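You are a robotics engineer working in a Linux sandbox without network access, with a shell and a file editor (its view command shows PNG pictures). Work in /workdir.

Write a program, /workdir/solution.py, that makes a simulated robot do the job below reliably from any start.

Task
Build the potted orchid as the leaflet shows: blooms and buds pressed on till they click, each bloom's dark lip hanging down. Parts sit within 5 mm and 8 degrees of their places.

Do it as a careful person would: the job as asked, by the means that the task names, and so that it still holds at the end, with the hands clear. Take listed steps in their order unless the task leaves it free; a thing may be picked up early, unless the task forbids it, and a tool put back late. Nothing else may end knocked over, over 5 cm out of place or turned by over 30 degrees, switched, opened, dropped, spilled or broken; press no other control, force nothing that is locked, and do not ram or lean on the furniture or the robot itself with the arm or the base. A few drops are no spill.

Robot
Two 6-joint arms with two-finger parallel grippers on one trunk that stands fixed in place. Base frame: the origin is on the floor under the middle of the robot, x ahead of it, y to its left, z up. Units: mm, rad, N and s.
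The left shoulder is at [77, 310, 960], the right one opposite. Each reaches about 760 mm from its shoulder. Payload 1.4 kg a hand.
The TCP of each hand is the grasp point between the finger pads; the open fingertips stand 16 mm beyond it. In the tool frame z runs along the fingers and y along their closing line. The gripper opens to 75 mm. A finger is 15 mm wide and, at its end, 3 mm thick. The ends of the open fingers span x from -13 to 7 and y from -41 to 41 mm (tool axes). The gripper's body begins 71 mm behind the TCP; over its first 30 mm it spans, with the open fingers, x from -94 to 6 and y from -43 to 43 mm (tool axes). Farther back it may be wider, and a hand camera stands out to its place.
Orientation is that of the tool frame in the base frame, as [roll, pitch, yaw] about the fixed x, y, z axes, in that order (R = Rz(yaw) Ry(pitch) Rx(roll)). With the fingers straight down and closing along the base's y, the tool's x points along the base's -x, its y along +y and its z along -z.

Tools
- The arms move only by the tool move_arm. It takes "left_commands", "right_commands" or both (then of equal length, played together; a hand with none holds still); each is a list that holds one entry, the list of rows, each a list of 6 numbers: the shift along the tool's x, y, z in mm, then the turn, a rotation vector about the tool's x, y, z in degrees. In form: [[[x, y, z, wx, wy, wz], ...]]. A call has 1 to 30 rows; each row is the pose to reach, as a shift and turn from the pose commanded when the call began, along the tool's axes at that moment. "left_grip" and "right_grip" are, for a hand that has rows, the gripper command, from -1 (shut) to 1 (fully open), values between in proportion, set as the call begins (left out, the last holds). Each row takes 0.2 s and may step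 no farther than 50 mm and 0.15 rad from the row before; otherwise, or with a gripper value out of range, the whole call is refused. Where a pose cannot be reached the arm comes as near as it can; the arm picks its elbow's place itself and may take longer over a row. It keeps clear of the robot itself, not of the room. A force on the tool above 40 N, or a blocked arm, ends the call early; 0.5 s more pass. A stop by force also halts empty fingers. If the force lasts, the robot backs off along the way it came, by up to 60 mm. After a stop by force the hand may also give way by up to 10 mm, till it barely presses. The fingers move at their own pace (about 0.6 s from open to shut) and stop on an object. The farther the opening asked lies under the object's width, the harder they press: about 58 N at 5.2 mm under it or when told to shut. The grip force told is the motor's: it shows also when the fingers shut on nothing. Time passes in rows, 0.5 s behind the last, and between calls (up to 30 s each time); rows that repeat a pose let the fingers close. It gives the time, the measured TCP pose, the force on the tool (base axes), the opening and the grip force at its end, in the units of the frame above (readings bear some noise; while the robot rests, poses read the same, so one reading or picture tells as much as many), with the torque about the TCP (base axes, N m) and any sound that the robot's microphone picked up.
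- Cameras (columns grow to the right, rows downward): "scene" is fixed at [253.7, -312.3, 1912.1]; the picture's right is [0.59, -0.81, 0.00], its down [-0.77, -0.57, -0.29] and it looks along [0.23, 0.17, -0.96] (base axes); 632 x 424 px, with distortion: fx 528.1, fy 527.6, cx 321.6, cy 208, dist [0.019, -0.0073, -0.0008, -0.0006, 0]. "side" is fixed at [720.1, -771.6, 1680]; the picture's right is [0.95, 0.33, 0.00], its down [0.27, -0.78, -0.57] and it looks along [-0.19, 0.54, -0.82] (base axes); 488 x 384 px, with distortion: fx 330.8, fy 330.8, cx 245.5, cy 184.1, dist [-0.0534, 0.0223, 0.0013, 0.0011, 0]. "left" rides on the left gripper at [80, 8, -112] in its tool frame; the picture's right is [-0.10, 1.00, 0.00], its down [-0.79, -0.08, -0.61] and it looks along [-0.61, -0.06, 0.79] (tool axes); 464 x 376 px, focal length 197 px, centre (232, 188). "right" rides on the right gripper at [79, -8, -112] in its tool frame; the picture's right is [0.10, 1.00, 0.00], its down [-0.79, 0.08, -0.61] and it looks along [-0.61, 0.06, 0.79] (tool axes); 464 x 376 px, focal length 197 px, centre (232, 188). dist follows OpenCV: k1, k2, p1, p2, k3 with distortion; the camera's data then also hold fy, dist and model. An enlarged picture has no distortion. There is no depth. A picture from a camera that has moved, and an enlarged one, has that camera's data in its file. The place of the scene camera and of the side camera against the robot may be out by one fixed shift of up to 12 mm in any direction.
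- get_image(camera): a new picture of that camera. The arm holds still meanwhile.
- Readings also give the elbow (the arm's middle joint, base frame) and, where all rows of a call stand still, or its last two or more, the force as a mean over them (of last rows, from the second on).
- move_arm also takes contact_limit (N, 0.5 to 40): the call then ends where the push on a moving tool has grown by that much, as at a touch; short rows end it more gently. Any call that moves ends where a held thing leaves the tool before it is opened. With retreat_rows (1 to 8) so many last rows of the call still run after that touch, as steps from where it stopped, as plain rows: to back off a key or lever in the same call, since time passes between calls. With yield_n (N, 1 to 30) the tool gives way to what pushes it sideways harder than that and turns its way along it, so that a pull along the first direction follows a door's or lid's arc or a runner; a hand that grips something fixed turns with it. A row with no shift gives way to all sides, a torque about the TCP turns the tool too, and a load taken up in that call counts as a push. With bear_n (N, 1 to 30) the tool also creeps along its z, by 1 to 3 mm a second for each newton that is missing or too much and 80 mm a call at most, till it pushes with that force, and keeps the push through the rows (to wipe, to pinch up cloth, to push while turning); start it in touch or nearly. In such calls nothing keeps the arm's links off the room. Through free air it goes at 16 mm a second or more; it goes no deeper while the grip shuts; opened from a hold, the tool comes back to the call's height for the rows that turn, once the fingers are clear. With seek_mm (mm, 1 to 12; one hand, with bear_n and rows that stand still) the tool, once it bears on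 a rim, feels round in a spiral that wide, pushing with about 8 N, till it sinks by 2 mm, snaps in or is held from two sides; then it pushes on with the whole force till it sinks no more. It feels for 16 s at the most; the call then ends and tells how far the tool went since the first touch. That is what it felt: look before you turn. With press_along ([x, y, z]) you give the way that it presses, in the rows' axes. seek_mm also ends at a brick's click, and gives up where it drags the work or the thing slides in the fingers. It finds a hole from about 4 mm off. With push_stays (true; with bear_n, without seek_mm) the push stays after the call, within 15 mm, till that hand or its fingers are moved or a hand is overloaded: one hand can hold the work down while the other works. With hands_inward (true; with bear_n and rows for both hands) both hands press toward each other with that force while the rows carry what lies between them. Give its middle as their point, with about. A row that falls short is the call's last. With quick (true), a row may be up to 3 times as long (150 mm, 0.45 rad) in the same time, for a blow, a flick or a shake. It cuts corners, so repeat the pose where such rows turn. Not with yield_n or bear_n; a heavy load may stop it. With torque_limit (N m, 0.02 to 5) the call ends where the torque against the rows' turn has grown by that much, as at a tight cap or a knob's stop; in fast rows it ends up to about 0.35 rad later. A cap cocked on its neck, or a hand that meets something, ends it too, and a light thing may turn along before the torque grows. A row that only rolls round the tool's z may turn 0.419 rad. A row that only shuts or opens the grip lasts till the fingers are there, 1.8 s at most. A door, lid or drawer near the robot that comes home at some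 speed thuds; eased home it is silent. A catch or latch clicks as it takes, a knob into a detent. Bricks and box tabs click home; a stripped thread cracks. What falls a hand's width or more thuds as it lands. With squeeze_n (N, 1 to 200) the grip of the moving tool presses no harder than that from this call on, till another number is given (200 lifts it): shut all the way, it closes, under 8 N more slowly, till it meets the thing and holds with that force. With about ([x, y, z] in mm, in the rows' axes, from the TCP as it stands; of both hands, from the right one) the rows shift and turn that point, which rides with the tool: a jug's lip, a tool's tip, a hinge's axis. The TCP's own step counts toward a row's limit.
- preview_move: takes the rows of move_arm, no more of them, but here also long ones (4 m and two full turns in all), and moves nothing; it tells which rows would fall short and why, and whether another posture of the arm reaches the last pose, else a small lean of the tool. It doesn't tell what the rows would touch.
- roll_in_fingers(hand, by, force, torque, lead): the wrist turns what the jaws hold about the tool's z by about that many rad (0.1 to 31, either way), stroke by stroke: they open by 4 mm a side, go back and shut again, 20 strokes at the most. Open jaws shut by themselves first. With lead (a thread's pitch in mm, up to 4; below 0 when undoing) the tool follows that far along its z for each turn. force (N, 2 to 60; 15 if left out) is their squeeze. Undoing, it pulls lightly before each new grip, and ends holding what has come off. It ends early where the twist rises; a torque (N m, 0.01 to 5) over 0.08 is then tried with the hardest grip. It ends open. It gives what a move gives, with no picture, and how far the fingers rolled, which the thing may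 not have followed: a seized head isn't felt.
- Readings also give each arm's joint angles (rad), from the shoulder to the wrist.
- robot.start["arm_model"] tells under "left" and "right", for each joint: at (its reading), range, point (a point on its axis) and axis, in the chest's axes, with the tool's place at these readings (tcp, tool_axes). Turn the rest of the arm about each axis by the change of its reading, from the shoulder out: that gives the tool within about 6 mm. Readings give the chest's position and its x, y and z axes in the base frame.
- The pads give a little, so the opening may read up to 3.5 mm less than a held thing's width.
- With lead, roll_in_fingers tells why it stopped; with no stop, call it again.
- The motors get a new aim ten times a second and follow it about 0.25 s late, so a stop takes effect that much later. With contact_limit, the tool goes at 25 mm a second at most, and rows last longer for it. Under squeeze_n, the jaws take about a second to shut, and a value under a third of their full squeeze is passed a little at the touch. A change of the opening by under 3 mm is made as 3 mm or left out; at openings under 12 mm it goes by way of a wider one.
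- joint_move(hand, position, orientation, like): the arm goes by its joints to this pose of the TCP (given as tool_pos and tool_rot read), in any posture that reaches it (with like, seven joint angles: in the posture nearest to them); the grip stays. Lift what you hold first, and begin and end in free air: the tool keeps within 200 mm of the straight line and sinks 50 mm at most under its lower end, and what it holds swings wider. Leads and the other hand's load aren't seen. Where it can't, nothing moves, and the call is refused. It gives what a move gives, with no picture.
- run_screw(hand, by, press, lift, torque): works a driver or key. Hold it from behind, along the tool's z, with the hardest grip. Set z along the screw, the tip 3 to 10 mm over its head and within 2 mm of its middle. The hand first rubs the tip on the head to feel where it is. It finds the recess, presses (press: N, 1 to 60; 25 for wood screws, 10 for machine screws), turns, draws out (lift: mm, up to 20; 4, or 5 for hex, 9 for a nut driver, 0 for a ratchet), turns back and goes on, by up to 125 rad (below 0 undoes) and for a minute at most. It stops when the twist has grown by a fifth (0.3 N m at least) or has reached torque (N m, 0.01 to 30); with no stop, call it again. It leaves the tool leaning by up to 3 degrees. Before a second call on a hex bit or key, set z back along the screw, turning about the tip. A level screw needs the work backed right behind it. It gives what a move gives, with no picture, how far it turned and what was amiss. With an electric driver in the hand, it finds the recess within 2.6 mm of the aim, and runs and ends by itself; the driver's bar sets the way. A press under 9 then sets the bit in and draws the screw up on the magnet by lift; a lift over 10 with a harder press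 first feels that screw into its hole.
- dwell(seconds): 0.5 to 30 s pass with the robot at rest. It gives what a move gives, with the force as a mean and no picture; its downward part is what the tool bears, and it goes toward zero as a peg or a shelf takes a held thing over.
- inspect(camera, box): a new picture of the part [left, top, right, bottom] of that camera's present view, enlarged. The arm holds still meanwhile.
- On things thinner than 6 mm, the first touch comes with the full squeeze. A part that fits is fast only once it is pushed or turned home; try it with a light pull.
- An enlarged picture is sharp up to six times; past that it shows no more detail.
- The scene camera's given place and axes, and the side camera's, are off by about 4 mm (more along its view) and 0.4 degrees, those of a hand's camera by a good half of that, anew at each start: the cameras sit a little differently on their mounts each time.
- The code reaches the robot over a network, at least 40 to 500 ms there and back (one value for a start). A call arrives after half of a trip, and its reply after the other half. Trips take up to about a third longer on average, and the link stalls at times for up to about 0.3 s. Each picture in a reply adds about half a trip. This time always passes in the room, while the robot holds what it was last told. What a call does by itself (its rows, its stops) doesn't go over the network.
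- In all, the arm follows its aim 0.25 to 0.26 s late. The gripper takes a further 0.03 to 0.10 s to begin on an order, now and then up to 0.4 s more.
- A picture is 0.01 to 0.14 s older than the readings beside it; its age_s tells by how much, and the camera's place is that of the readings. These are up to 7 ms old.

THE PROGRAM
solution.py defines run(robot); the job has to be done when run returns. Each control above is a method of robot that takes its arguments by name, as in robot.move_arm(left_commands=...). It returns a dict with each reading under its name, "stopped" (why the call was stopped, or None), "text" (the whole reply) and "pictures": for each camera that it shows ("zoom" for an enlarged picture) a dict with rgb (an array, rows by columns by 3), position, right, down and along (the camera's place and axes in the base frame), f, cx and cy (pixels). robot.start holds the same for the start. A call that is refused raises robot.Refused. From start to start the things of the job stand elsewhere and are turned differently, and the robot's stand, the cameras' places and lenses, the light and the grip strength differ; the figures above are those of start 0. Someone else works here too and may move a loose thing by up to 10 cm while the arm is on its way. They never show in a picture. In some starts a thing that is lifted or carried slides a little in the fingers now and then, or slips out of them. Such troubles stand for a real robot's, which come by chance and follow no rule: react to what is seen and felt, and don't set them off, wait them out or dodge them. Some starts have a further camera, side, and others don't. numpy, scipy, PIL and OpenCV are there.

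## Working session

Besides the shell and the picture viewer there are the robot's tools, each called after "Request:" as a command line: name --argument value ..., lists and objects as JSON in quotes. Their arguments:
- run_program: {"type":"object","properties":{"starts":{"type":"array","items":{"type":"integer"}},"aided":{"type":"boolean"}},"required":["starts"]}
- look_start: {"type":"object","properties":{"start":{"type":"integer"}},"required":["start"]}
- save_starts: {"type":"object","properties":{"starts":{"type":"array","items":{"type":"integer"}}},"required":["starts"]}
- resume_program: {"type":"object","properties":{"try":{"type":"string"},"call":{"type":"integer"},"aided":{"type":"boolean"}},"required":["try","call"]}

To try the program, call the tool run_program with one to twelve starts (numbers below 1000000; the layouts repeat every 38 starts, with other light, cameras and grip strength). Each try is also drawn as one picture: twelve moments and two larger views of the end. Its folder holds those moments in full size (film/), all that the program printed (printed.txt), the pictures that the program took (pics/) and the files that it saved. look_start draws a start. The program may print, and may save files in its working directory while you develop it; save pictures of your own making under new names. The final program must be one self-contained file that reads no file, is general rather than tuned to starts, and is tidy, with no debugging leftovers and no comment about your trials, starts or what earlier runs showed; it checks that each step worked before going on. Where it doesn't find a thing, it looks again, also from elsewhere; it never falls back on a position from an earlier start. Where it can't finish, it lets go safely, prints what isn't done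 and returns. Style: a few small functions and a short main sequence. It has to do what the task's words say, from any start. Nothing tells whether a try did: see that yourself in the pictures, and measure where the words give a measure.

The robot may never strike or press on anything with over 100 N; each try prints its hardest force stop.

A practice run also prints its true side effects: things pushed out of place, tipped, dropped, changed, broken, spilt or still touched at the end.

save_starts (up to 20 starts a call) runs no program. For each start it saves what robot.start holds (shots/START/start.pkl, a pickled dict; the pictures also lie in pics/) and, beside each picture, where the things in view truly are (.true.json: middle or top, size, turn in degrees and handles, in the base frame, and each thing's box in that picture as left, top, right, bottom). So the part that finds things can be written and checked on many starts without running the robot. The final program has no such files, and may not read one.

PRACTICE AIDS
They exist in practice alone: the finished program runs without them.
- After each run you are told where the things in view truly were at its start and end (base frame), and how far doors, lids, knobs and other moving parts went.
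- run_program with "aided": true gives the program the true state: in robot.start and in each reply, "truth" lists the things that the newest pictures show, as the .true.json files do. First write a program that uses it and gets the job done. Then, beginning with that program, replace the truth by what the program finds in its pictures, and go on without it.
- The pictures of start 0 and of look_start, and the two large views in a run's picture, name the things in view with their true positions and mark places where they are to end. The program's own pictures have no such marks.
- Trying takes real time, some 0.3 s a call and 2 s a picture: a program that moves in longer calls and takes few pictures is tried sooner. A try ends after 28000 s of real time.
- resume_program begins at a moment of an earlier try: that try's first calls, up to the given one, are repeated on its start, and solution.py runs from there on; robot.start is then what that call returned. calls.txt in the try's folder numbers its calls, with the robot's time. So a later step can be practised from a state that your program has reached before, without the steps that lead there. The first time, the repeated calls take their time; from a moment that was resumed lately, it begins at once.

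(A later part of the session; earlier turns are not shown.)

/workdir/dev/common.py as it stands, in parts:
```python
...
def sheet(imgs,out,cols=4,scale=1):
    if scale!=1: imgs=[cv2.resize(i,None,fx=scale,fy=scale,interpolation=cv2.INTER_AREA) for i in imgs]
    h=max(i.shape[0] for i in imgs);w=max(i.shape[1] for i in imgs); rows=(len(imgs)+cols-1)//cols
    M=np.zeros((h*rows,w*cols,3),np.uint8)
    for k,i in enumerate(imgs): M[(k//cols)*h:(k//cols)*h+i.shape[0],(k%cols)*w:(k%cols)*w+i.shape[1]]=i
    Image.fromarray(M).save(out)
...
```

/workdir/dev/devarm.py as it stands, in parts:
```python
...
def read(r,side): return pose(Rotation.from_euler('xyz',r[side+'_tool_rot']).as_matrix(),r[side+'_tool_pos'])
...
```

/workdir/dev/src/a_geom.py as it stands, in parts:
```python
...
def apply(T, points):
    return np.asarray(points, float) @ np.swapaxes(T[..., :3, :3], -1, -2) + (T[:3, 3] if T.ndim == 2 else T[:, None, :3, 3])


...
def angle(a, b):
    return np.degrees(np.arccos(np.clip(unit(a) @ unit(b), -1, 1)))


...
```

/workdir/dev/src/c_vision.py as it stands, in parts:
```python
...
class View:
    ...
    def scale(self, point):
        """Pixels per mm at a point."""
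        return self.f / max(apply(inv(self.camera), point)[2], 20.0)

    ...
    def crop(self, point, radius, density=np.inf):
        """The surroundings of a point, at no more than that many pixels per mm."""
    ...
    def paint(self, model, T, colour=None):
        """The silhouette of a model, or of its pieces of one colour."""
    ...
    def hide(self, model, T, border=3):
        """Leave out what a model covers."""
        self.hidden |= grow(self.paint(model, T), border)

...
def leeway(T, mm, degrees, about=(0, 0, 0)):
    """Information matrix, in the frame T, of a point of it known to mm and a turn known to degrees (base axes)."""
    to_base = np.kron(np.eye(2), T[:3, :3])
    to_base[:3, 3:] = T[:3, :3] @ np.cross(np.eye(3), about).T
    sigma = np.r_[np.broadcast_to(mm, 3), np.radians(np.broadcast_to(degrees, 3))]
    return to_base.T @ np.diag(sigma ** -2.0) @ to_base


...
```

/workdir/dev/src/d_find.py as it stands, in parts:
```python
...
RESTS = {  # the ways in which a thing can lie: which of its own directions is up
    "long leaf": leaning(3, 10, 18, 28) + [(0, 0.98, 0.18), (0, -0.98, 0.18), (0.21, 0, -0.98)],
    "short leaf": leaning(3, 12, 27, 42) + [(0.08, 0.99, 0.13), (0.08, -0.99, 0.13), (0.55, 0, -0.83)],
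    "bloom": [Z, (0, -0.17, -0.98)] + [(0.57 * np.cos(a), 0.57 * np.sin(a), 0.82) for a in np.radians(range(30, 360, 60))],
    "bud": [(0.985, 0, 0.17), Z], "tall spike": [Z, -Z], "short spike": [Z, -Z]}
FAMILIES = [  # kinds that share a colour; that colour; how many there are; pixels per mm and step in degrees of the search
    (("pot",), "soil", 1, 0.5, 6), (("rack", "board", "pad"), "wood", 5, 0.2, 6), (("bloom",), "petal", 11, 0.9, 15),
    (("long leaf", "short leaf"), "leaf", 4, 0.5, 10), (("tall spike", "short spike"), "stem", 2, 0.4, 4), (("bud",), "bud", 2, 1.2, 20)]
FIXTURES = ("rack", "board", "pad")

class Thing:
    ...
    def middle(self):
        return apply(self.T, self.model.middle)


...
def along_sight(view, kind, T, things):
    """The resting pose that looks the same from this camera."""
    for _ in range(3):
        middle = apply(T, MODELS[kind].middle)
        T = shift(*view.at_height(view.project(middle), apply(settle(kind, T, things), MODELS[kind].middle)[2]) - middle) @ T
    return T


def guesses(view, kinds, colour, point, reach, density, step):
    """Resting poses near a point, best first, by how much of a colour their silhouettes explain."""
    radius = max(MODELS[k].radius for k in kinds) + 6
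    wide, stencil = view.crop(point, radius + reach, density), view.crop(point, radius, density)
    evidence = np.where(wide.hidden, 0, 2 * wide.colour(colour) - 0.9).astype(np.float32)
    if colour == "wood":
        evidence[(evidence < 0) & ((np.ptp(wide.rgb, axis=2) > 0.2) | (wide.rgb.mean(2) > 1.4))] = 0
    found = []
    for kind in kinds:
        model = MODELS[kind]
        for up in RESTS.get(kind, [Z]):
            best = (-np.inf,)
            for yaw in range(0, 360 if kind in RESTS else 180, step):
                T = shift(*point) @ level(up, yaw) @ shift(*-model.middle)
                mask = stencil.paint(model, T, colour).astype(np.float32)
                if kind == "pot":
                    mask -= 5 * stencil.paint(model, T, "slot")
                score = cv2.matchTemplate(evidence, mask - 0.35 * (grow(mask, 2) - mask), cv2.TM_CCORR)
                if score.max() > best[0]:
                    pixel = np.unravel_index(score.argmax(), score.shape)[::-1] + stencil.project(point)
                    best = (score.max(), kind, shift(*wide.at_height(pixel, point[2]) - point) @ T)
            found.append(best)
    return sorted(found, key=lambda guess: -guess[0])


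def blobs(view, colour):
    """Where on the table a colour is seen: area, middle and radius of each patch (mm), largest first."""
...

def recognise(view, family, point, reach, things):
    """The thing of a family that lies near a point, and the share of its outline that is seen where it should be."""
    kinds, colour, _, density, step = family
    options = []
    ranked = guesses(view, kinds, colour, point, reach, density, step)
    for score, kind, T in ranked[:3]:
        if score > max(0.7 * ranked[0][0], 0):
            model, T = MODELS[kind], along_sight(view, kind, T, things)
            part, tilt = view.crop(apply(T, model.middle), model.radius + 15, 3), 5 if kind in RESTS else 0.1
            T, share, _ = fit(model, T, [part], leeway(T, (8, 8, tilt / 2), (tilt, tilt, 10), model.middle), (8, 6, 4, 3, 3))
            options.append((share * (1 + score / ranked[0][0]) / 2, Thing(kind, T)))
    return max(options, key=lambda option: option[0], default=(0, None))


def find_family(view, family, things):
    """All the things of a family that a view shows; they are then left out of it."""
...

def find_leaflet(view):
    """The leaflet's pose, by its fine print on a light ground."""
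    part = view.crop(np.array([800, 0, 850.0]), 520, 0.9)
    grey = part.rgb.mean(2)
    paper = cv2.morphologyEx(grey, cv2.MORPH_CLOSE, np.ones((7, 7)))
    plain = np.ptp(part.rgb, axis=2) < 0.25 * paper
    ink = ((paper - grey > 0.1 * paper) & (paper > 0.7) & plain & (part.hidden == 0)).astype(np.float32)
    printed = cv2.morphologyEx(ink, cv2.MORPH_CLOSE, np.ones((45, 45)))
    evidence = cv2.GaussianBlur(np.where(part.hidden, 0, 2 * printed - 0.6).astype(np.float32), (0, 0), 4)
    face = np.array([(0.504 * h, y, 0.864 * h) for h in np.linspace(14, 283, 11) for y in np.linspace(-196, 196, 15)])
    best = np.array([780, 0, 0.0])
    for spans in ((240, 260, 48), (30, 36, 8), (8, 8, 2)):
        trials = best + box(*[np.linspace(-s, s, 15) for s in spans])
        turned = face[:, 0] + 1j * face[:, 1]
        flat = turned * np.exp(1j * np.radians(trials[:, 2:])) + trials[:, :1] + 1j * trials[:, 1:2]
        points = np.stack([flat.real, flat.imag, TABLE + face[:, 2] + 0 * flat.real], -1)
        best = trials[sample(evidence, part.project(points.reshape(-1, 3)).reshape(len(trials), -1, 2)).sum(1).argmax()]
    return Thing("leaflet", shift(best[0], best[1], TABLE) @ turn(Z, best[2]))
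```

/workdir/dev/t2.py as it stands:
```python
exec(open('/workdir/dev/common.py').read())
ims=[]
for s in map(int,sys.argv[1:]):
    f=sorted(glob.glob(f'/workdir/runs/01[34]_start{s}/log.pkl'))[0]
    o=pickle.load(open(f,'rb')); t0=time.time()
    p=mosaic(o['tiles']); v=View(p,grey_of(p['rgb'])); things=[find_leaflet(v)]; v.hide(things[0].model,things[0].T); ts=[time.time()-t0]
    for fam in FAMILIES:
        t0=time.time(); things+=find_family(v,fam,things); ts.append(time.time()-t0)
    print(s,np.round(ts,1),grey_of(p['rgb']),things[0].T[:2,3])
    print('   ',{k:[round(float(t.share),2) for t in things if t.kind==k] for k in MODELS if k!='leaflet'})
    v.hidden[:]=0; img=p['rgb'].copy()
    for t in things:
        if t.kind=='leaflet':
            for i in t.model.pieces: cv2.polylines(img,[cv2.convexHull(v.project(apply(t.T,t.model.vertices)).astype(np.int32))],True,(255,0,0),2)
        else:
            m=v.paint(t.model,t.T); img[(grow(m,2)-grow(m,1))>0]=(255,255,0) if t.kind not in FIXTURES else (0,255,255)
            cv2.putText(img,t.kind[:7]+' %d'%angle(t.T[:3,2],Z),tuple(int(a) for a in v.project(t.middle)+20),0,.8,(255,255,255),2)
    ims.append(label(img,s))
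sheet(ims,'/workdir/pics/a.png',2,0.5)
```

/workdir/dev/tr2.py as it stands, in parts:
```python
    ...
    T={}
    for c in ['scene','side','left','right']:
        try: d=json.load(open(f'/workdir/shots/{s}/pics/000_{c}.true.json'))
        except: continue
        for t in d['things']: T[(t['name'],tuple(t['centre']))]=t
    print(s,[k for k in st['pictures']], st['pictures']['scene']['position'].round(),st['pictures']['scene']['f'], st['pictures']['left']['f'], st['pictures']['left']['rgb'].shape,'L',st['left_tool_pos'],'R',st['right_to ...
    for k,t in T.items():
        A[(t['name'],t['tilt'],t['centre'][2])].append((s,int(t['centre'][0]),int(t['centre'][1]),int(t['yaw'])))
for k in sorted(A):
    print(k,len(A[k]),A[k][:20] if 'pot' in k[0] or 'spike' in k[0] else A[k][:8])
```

View /workdir/pics/a.png

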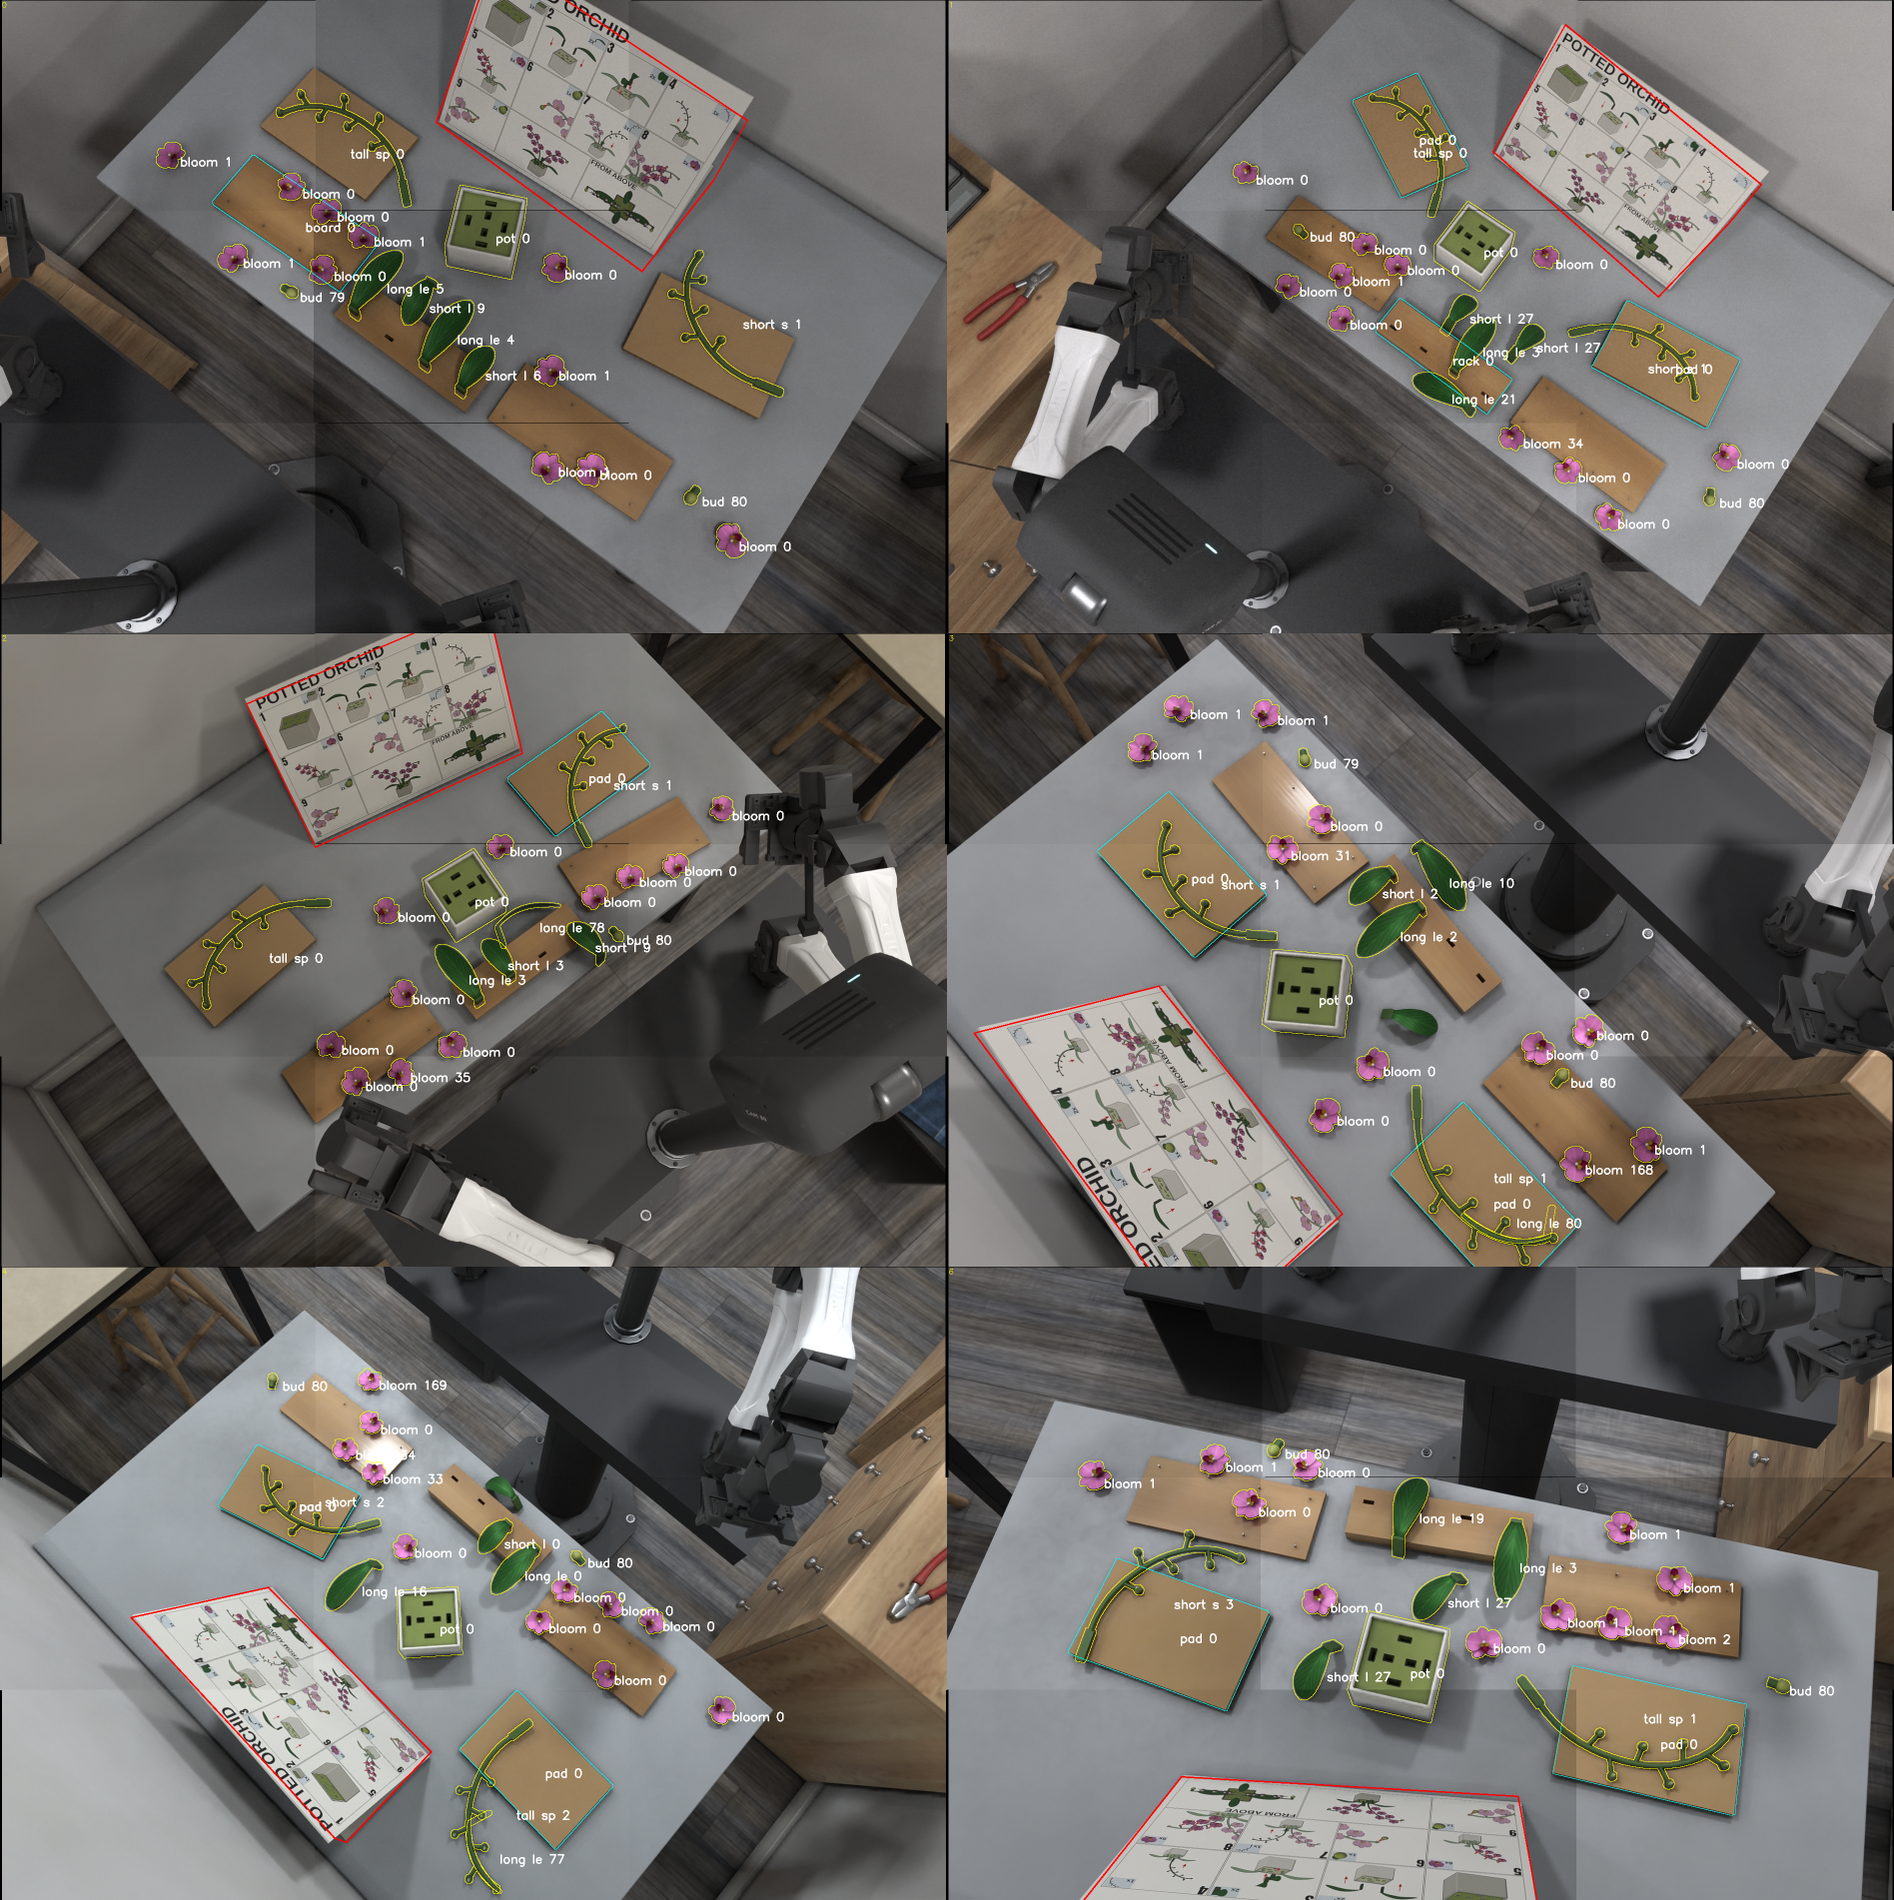

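```bash
cd /workdir; python - <<'E'
s=open('dev/src/d_find.py').read()
s=s.replace('''    "bloom": [Z, (0, -0.17, -0.98)] + [''','''    "bloom": [Z] + [''')
i=s.index('FAMILIES = ['); j=s.index('FIXTURES =')
s=s[:i]+'''COUNTS = {"pot": 1, "rack": 1, "board": 2, "pad": 2, "bloom": 11, "bud": 2, "long leaf": 2, "short leaf": 2, "tall spike": 1, "short spike": 1}
SEARCH = {  # for each colour: the least area of a patch (mm2), pixels per mm and step (degrees) of the search
    "soil": (2500, 0.5, 6), "wood": (3000, 0.25, 4), "petal": (250, 0.9, 15), "stem": (150, 0.4, 4), "leaf": (80, 0.5, 10), "bud": (80, 1.2, 20)}
'''+s[j:]
i=s.index('def recognise'); j=s.index('def find_leaflet')
s=s[:i]+'''def recognise(view, kinds, point, reach, things):
    """The thing of these kinds that lies near a point, and the share of its outline that is seen where it should be."""
    ranked, options = guesses(view, kinds, point, reach), []
    for score, kind, T in ranked[:3]:
        if score > max(0.7 * ranked[0][0], 0):
            model, T = MODELS[kind], along_sight(view, kind, T, things)
            if kind in FIXTURES:
                return score * 4 / view.crop(point, model.radius, SEARCH["wood"][1]).paint(model, T).sum() / 3, Thing(kind, T)
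            part, tilt = view.crop(apply(T, model.middle), model.radius + 15, 3), 5 if kind in RESTS else 0.1
            T, share, _ = fit(model, T, [part], leeway(T, (8, 8, tilt / 2), (tilt, tilt, 10), model.middle), (8, 6, 4, 3, 3))
            options.append((share * (1 + score / ranked[0][0]) / 2, Thing(kind, T)))
    return max(options, key=lambda option: option[0], default=(0, None))


def find_colour(view, colour, things):
    """Add the things of one colour that a view shows and that are still missing; they are then left out of the view."""
    tried = []
    while len(tried) < 8:
        kinds = [k for k, n in COUNTS.items() if MODELS[k].colours[0] == colour and sum(t.kind == k for t in things) < n]
        fresh = [(point, radius) for area, point, radius in blobs(view, colour)
                 if area > SEARCH[colour][0] and all(np.linalg.norm(point - p) > 3 for p in tried)]
        if not fresh or not kinds:
            return
        point, radius = fresh[0]
        size = max(MODELS[k].radius for k in kinds)
        share, thing = recognise(view, kinds, point, np.clip(max(radius - 0.4 * size, size - radius), 10, 250), things)
        if share > 0.5:
            things.append(thing)
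            thing.share = share
            view.hide(thing.model, thing.T, 1.5 * view.scale(point))
        else:
            tried.append(point)


def find_things(view, things):
    """Add what is missing from a list of things."""
    for thing in things:
        if thing.kind not in FIXTURES:
            view.hide(thing.model, thing.T, (15 if thing.kind == "leaflet" else 3) * view.scale(thing.middle))
    for colour in SEARCH:
        if colour == "wood":
            flat = copy.copy(view)
            flat.hidden = view.hidden.copy()
            for thing in things:
                if thing.kind in FIXTURES:
                    flat.hide(thing.model, thing.T)
        find_colour(flat if colour == "wood" else view, colour, things)


'''+s[j:]
s=s.replace('''def guesses(view, kinds, colour, point, reach, density, step):
    """Resting poses near a point, best first, by how much of a colour their silhouettes explain."""
''','''def guesses(view, kinds, point, reach):
    """Resting poses near a point, best first, by how much of a colour their silhouettes explain."""
    colour = MODELS[kinds[0]].colours[0]
    density, step = SEARCH[colour][1:]
''')
s=s.replace('''        evidence[(evidence < 0) & ((np.ptp(wide.rgb, axis=2) > 0.2) | (wide.rgb.mean(2) > 1.4))] = 0
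''','''        evidence[(evidence < 0) & ((np.ptp(wide.rgb, axis=2) > 0.2) | (wide.rgb.mean(2) > 1.4))] = 0
    mark = {"soil": "slot", "petal": "lip"}.get(colour)
    marked = mark and np.where(wide.hidden, 0, 2 * wide.colour(mark) - 0.9).astype(np.float32)
''')
s=s.replace('''                if kind == "pot":
                    mask -= 5 * stencil.paint(model, T, "slot")
''','')
s=s.replace('''                if score.max() > best[0]:''','''                if mark:
                    score += 4 * cv2.matchTemplate(marked, stencil.paint(model, T, mark).astype(np.float32), cv2.TM_CCORR)
                if score.max() > best[0]:''')
open('dev/src/d_find.py','w').write(s)
t=open('dev/t2.py').read()
t=t.replace("""    for fam in FAMILIES:
        t0=time.time(); things+=find_family(v,fam,things); ts.append(time.time()-t0)""","""    t0=time.time(); find_things(v,things); ts.append(time.time()-t0)""")
t=t.replace("sheet(ims,'/workdir/pics/a.png',2,0.5)","sheet(ims,'/workdir/pics/a.png',3,0.34)")
t=t.replace("    v.hidden[:]=0;","""    TT={}
    for c in ['scene','side','left','right']:
        for u in json.load(open(f'/workdir/shots/{s}/pics/000_{c}.true.json'))['things']: TT[tuple(u['centre'])]=u
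    bad=[]
    for c,u in TT.items():
        t=min([t for t in things if t.kind.split()[-1] in u['name'] and t.kind.split()[0] in u['name']],key=lambda t:np.linalg.norm(t.middle-c),default=None)
        if t is None or np.linalg.norm(t.middle-c)>25 or abs(angle(t.T[:3,2],Z)-u['tilt'])>6 or abs(t.middle[2]-c[2])>3: bad.append((u['name'],c,u['tilt'],t and (t.middle.round(),round(angle(t.T[:3,2],Z)))))
    for b in bad: print('      BAD',b)
    v.hidden[:]=0;""")
open('dev/t2.py','w').write(t)
E
python dev/t2.py 0 1 3 4 6 7 8 9 10
```

```text
0 [0.3 5.9] [113. 114. 115.] [747.71 -61.14]
    {'pot': [0.82], 'bloom': [0.96, 0.98, 0.95, 0.98, 0.92, 0.91, 0.86, 0.96, 1.0, 0.92, 1.0], 'bud': [0.76, 0.8], 'long leaf': [0.91, 0.9], 'short leaf': [0.96, 0.88], 'rack': [1.16], 'board': [1783.11, 1.42], 'pad': [1.02, 1.37], 'tall spike': [0.97], 'short spike': [0.94]}
      BAD ('long orchid leaf', (475.0, -84.0, 770.0), 3, (array([471., -90., 766.]), 4))
      BAD ('long orchid leaf', (475.0, 52.0, 770.0), 3, (array([474.,  48., 758.]), 5))
      BAD ('short orchid leaf', (491.0, -18.0, 762.0), 10, (array([487., -25., 759.]), 10))
      BAD ('short orchid leaf', (455.0, -152.0, 770.0), 3, (array([ 453., -156.,  760.]), 7))
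      BAD ('short flower spike', (757.0, -422.0, 759.0), 0, (array([ 752., -425.,  749.]), 1))
      BAD ('orchid bloom', (442.0, 136.0, 757.0), 0, (array([442., 129., 750.]), 1))
1 [0.3 6.1] [140. 139. 140.] [787.71 -40.  ]
    {'pot': [0.9], 'bloom': [1.0, 1.0, 0.92, 0.86, 0.96, 0.89, 0.84, 0.91, 0.95, 0.94, 0.96], 'bud': [0.79, 0.69], 'long leaf': [0.91, 0.93], 'short leaf': [0.98, 0.9], 'rack': [1.41], 'board': [1.5, 1.32], 'pad': [1.39, 1.36], 'tall spike': [0.92], 'short spike': [0.9]}
      BAD ('long orchid leaf', (475.0, -34.0, 770.0), 3, (array([471., -32., 766.]), 3))
3 [0.3 6.3] [140. 141. 143.] [736.29 -52.57]
    {'pot': [0.97], 'bloom': [1.0, 0.98, 1.0, 1.0, 0.98, 0.9, 0.92, 0.88, 0.94, 0.86, 0.85], 'bud': [0.76, 1.0], 'long leaf': [0.93, 0.87], 'short leaf': [0.84, 0.98], 'rack': [1.35], 'board': [1.11, 1.12], 'pad': [1.45, 1.41], 'tall spike': [0.79], 'short spike': [0.88]}
      BAD ('long orchid leaf', (433.0, -87.0, 770.0), 3, (array([429., -84., 766.]), 2))
      BAD ('long orchid leaf', (320.0, -103.0, 750.0), 18, (array([322., -93., 766.]), 4))
      BAD ('short orchid leaf', (408.0, -153.0, 770.0), 3, (array([ 402., -153.,  759.]), 9))
      BAD ('orchid bloom', (399.0, 180.0, 757.0), 0, (array([395., 182., 750.]), 1))
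      BAD ('orchid bloom', (385.0, 377.0, 757.0), 0, (array([380., 378., 750.]), 1))
      BAD ('orchid bloom', (473.0, 328.0, 757.0), 0, (array([471., 326., 770.]), 1))
      BAD ('orchid bud', (403.0, 231.0, 755.0), 80, (array([397., 234., 747.]), 80))
4 [0.3 6.1] [158. 164. 168.] [745.71  51.43]
    {'pot': [0.96], 'bloom': [0.96, 0.96, 0.98, 0.97, 0.89, 0.83, 0.86, 0.89, 0.86, 0.86, 0.82], 'bud': [0.94, 0.94], 'long leaf': [0.94, 0.93], 'short leaf': [0.95, 0.95], 'rack': [1.03], 'board': [0.57, 1.35], 'pad': [1.46, 1.39], 'tall spike': [0.84], 'short spike': [0.92]}
      BAD ('long orchid leaf', (644.0, -50.0, 750.0), 18, (array([637., -43., 758.]), 17))
      BAD ('long orchid leaf', (425.0, 152.0, 770.0), 3, (array([419., 153., 766.]), 1))
      BAD ('short orchid leaf', (405.0, 84.0, 770.0), 3, (array([399.,  86., 766.]), 1))
      BAD ('tall flower spike', (738.0, 417.0, 758.0), 5, (array([730., 417., 748.]), 2))
      BAD ('orchid bloom', (462.0, -173.0, 757.0), 0, (array([ 455., -172.,  750.]), 2))
6 [0.3 6.2] [141. 144. 149.] [745.71 -75.43]
    {'pot': [0.98], 'bloom': [0.94, 0.97, 0.95, 0.93, 0.95, 0.96, 0.92, 0.93, 0.91, 0.96, 0.95], 'bud': [0.96, 0.95], 'long leaf': [0.93, 0.98], 'short leaf': [0.99, 0.99], 'rack': [1.29], 'board': [1.18, 1.42], 'pad': [1.58, 1.37], 'tall spike': [0.86], 'short spike': [0.77]}
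      BAD ('long orchid leaf', (412.0, 57.0, 770.0), 3, (array([416.,  60., 766.]), 3))
      BAD ('short flower spike', (564.0, -380.0, 756.0), 6, (array([ 566., -379.,  749.]), 4))
      BAD ('orchid bloom', (467.0, 132.0, 757.0), 0, (array([471., 138., 750.]), 2))
      BAD ('orchid bloom', (462.0, 206.0, 757.0), 0, (array([466., 212., 750.]), 2))
      BAD ('orchid bloom', (384.0, 275.0, 757.0), 0, (array([396., 276., 770.]), 0))
      BAD ('orchid bloom', (457.0, 280.0, 757.0), 0, (array([461., 283., 750.]), 2))
7 [0.3 6.1] [119. 121. 122.] [ 654.57 -107.43]
    {'pot': [0.94], 'bloom': [0.94, 0.96, 0.96, 0.96, 0.96, 0.96, 0.89, 0.96, 0.96, 0.96, 0.76], 'bud': [0.89, 0.94], 'long leaf': [0.92, 0.88], 'short leaf': [0.93, 0.97], 'rack': [1.32], 'board': [1.45, 1.37], 'pad': [1.41, 1.38], 'tall spike': [0.94], 'short spike': [0.82]}
      BAD ('long orchid leaf', (375.0, -34.0, 770.0), 3, (array([380., -40., 766.]), 3))
      BAD ('short flower spike', (451.0, -404.0, 756.0), 6, (array([ 457., -414.,  749.]), 5))
8 [0.3 6. ] [102. 102. 103.] [730.57 -80.57]
    {'pot': [0.97], 'bloom': [1.0, 0.96, 1.0, 0.96, 0.94, 0.91, 0.95, 0.98, 0.95, 0.95], 'bud': [0.95, 0.62], 'long leaf': [0.9, 0.91], 'short leaf': [0.86, 0.85], 'rack': [1.12], 'board': [1.36, 1.49], 'pad': [1.47, 1.38], 'tall spike': [0.91], 'short spike': [0.92]}
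      BAD ('long orchid leaf', (442.0, -80.0, 770.0), 3, (array([437., -65., 766.]), 4))
      BAD ('long orchid leaf', (443.0, 56.0, 770.0), 3, (array([433.,  72., 778.]), 6))
      BAD ('short orchid leaf', (423.0, -12.0, 770.0), 3, (array([417.,   3., 767.]), 4))
      BAD ('short orchid leaf', (422.0, -148.0, 770.0), 3, (array([ 417., -132.,  767.]), 3))
      BAD ('tall flower spike', (655.0, 320.0, 756.0), 4, (array([650., 336., 748.]), 3))
      BAD ('orchid bloom', (359.0, 360.0, 757.0), 0, (array([351., 375., 750.]), 1))
      BAD ('orchid bloom', (342.0, -498.0, 749.0), 0, (array([ 370., -364.,  758.]), 1))
9 [0.3 6.3] [131. 127. 125.] [638.57 -45.14]
    {'pot': [0.96], 'bloom': [0.98, 0.98, 0.94, 0.94, 0.96, 0.9, 0.98, 0.96, 1.0, 0.91], 'bud': [0.89], 'long leaf': [0.91, 0.9], 'short leaf': [0.98, 0.9], 'rack': [1.17], 'board': [1.42, 1.33], 'pad': [1.37, 1.51], 'tall spike': [0.93], 'short spike': [0.86]}
      BAD ('long orchid leaf', (325.0, -84.0, 770.0), 3, (array([322., -85., 766.]), 4))
      BAD ('long orchid leaf', (325.0, 52.0, 770.0), 3, (array([324.,  50., 770.]), 173))
      BAD ('short orchid leaf', (305.0, -16.0, 770.0), 3, (array([303., -17., 767.]), 4))
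      BAD ('orchid bloom', (309.0, 483.0, 749.0), 0, (array([337., 262., 758.]), 0))
      BAD ('orchid bud', (283.0, 408.0, 747.0), 80, (array([ 239., -426.,  747.]), 80))
10 [0.4 5.8] [118. 100.  96.] [639.71 -33.14]
    {'pot': [0.89], 'bloom': [0.96, 0.9, 0.98, 0.86, 0.95, 0.91, 0.91, 0.85, 0.88, 0.95], 'bud': [0.95, 0.88], 'long leaf': [0.88, 0.89], 'short leaf': [0.94, 0.98], 'rack': [1.36], 'board': [1.42, 0.62], 'pad': [1.47, 1.4], 'tall spike': [0.9], 'short spike': [0.9]}
      BAD ('long orchid leaf', (325.0, 16.0, 770.0), 3, (array([335.,  18., 766.]), 4))
      BAD ('long orchid leaf', (325.0, 152.0, 770.0), 3, (array([335., 154., 766.]), 3))
      BAD ('orchid bloom', (347.0, 234.0, 757.0), 0, (array([359., 237., 750.]), 1))
      BAD ('orchid bloom', (246.0, 434.0, 749.0), 0, (array([358., 382., 750.]), 0))
      BAD ('orchid bloom', (347.0, 308.0, 757.0), 0, (array([358., 311., 750.]), 0))
      BAD ('orchid bloom', (347.0, 382.0, 757.0), 0, (array([358., 382., 750.]), 0))
```

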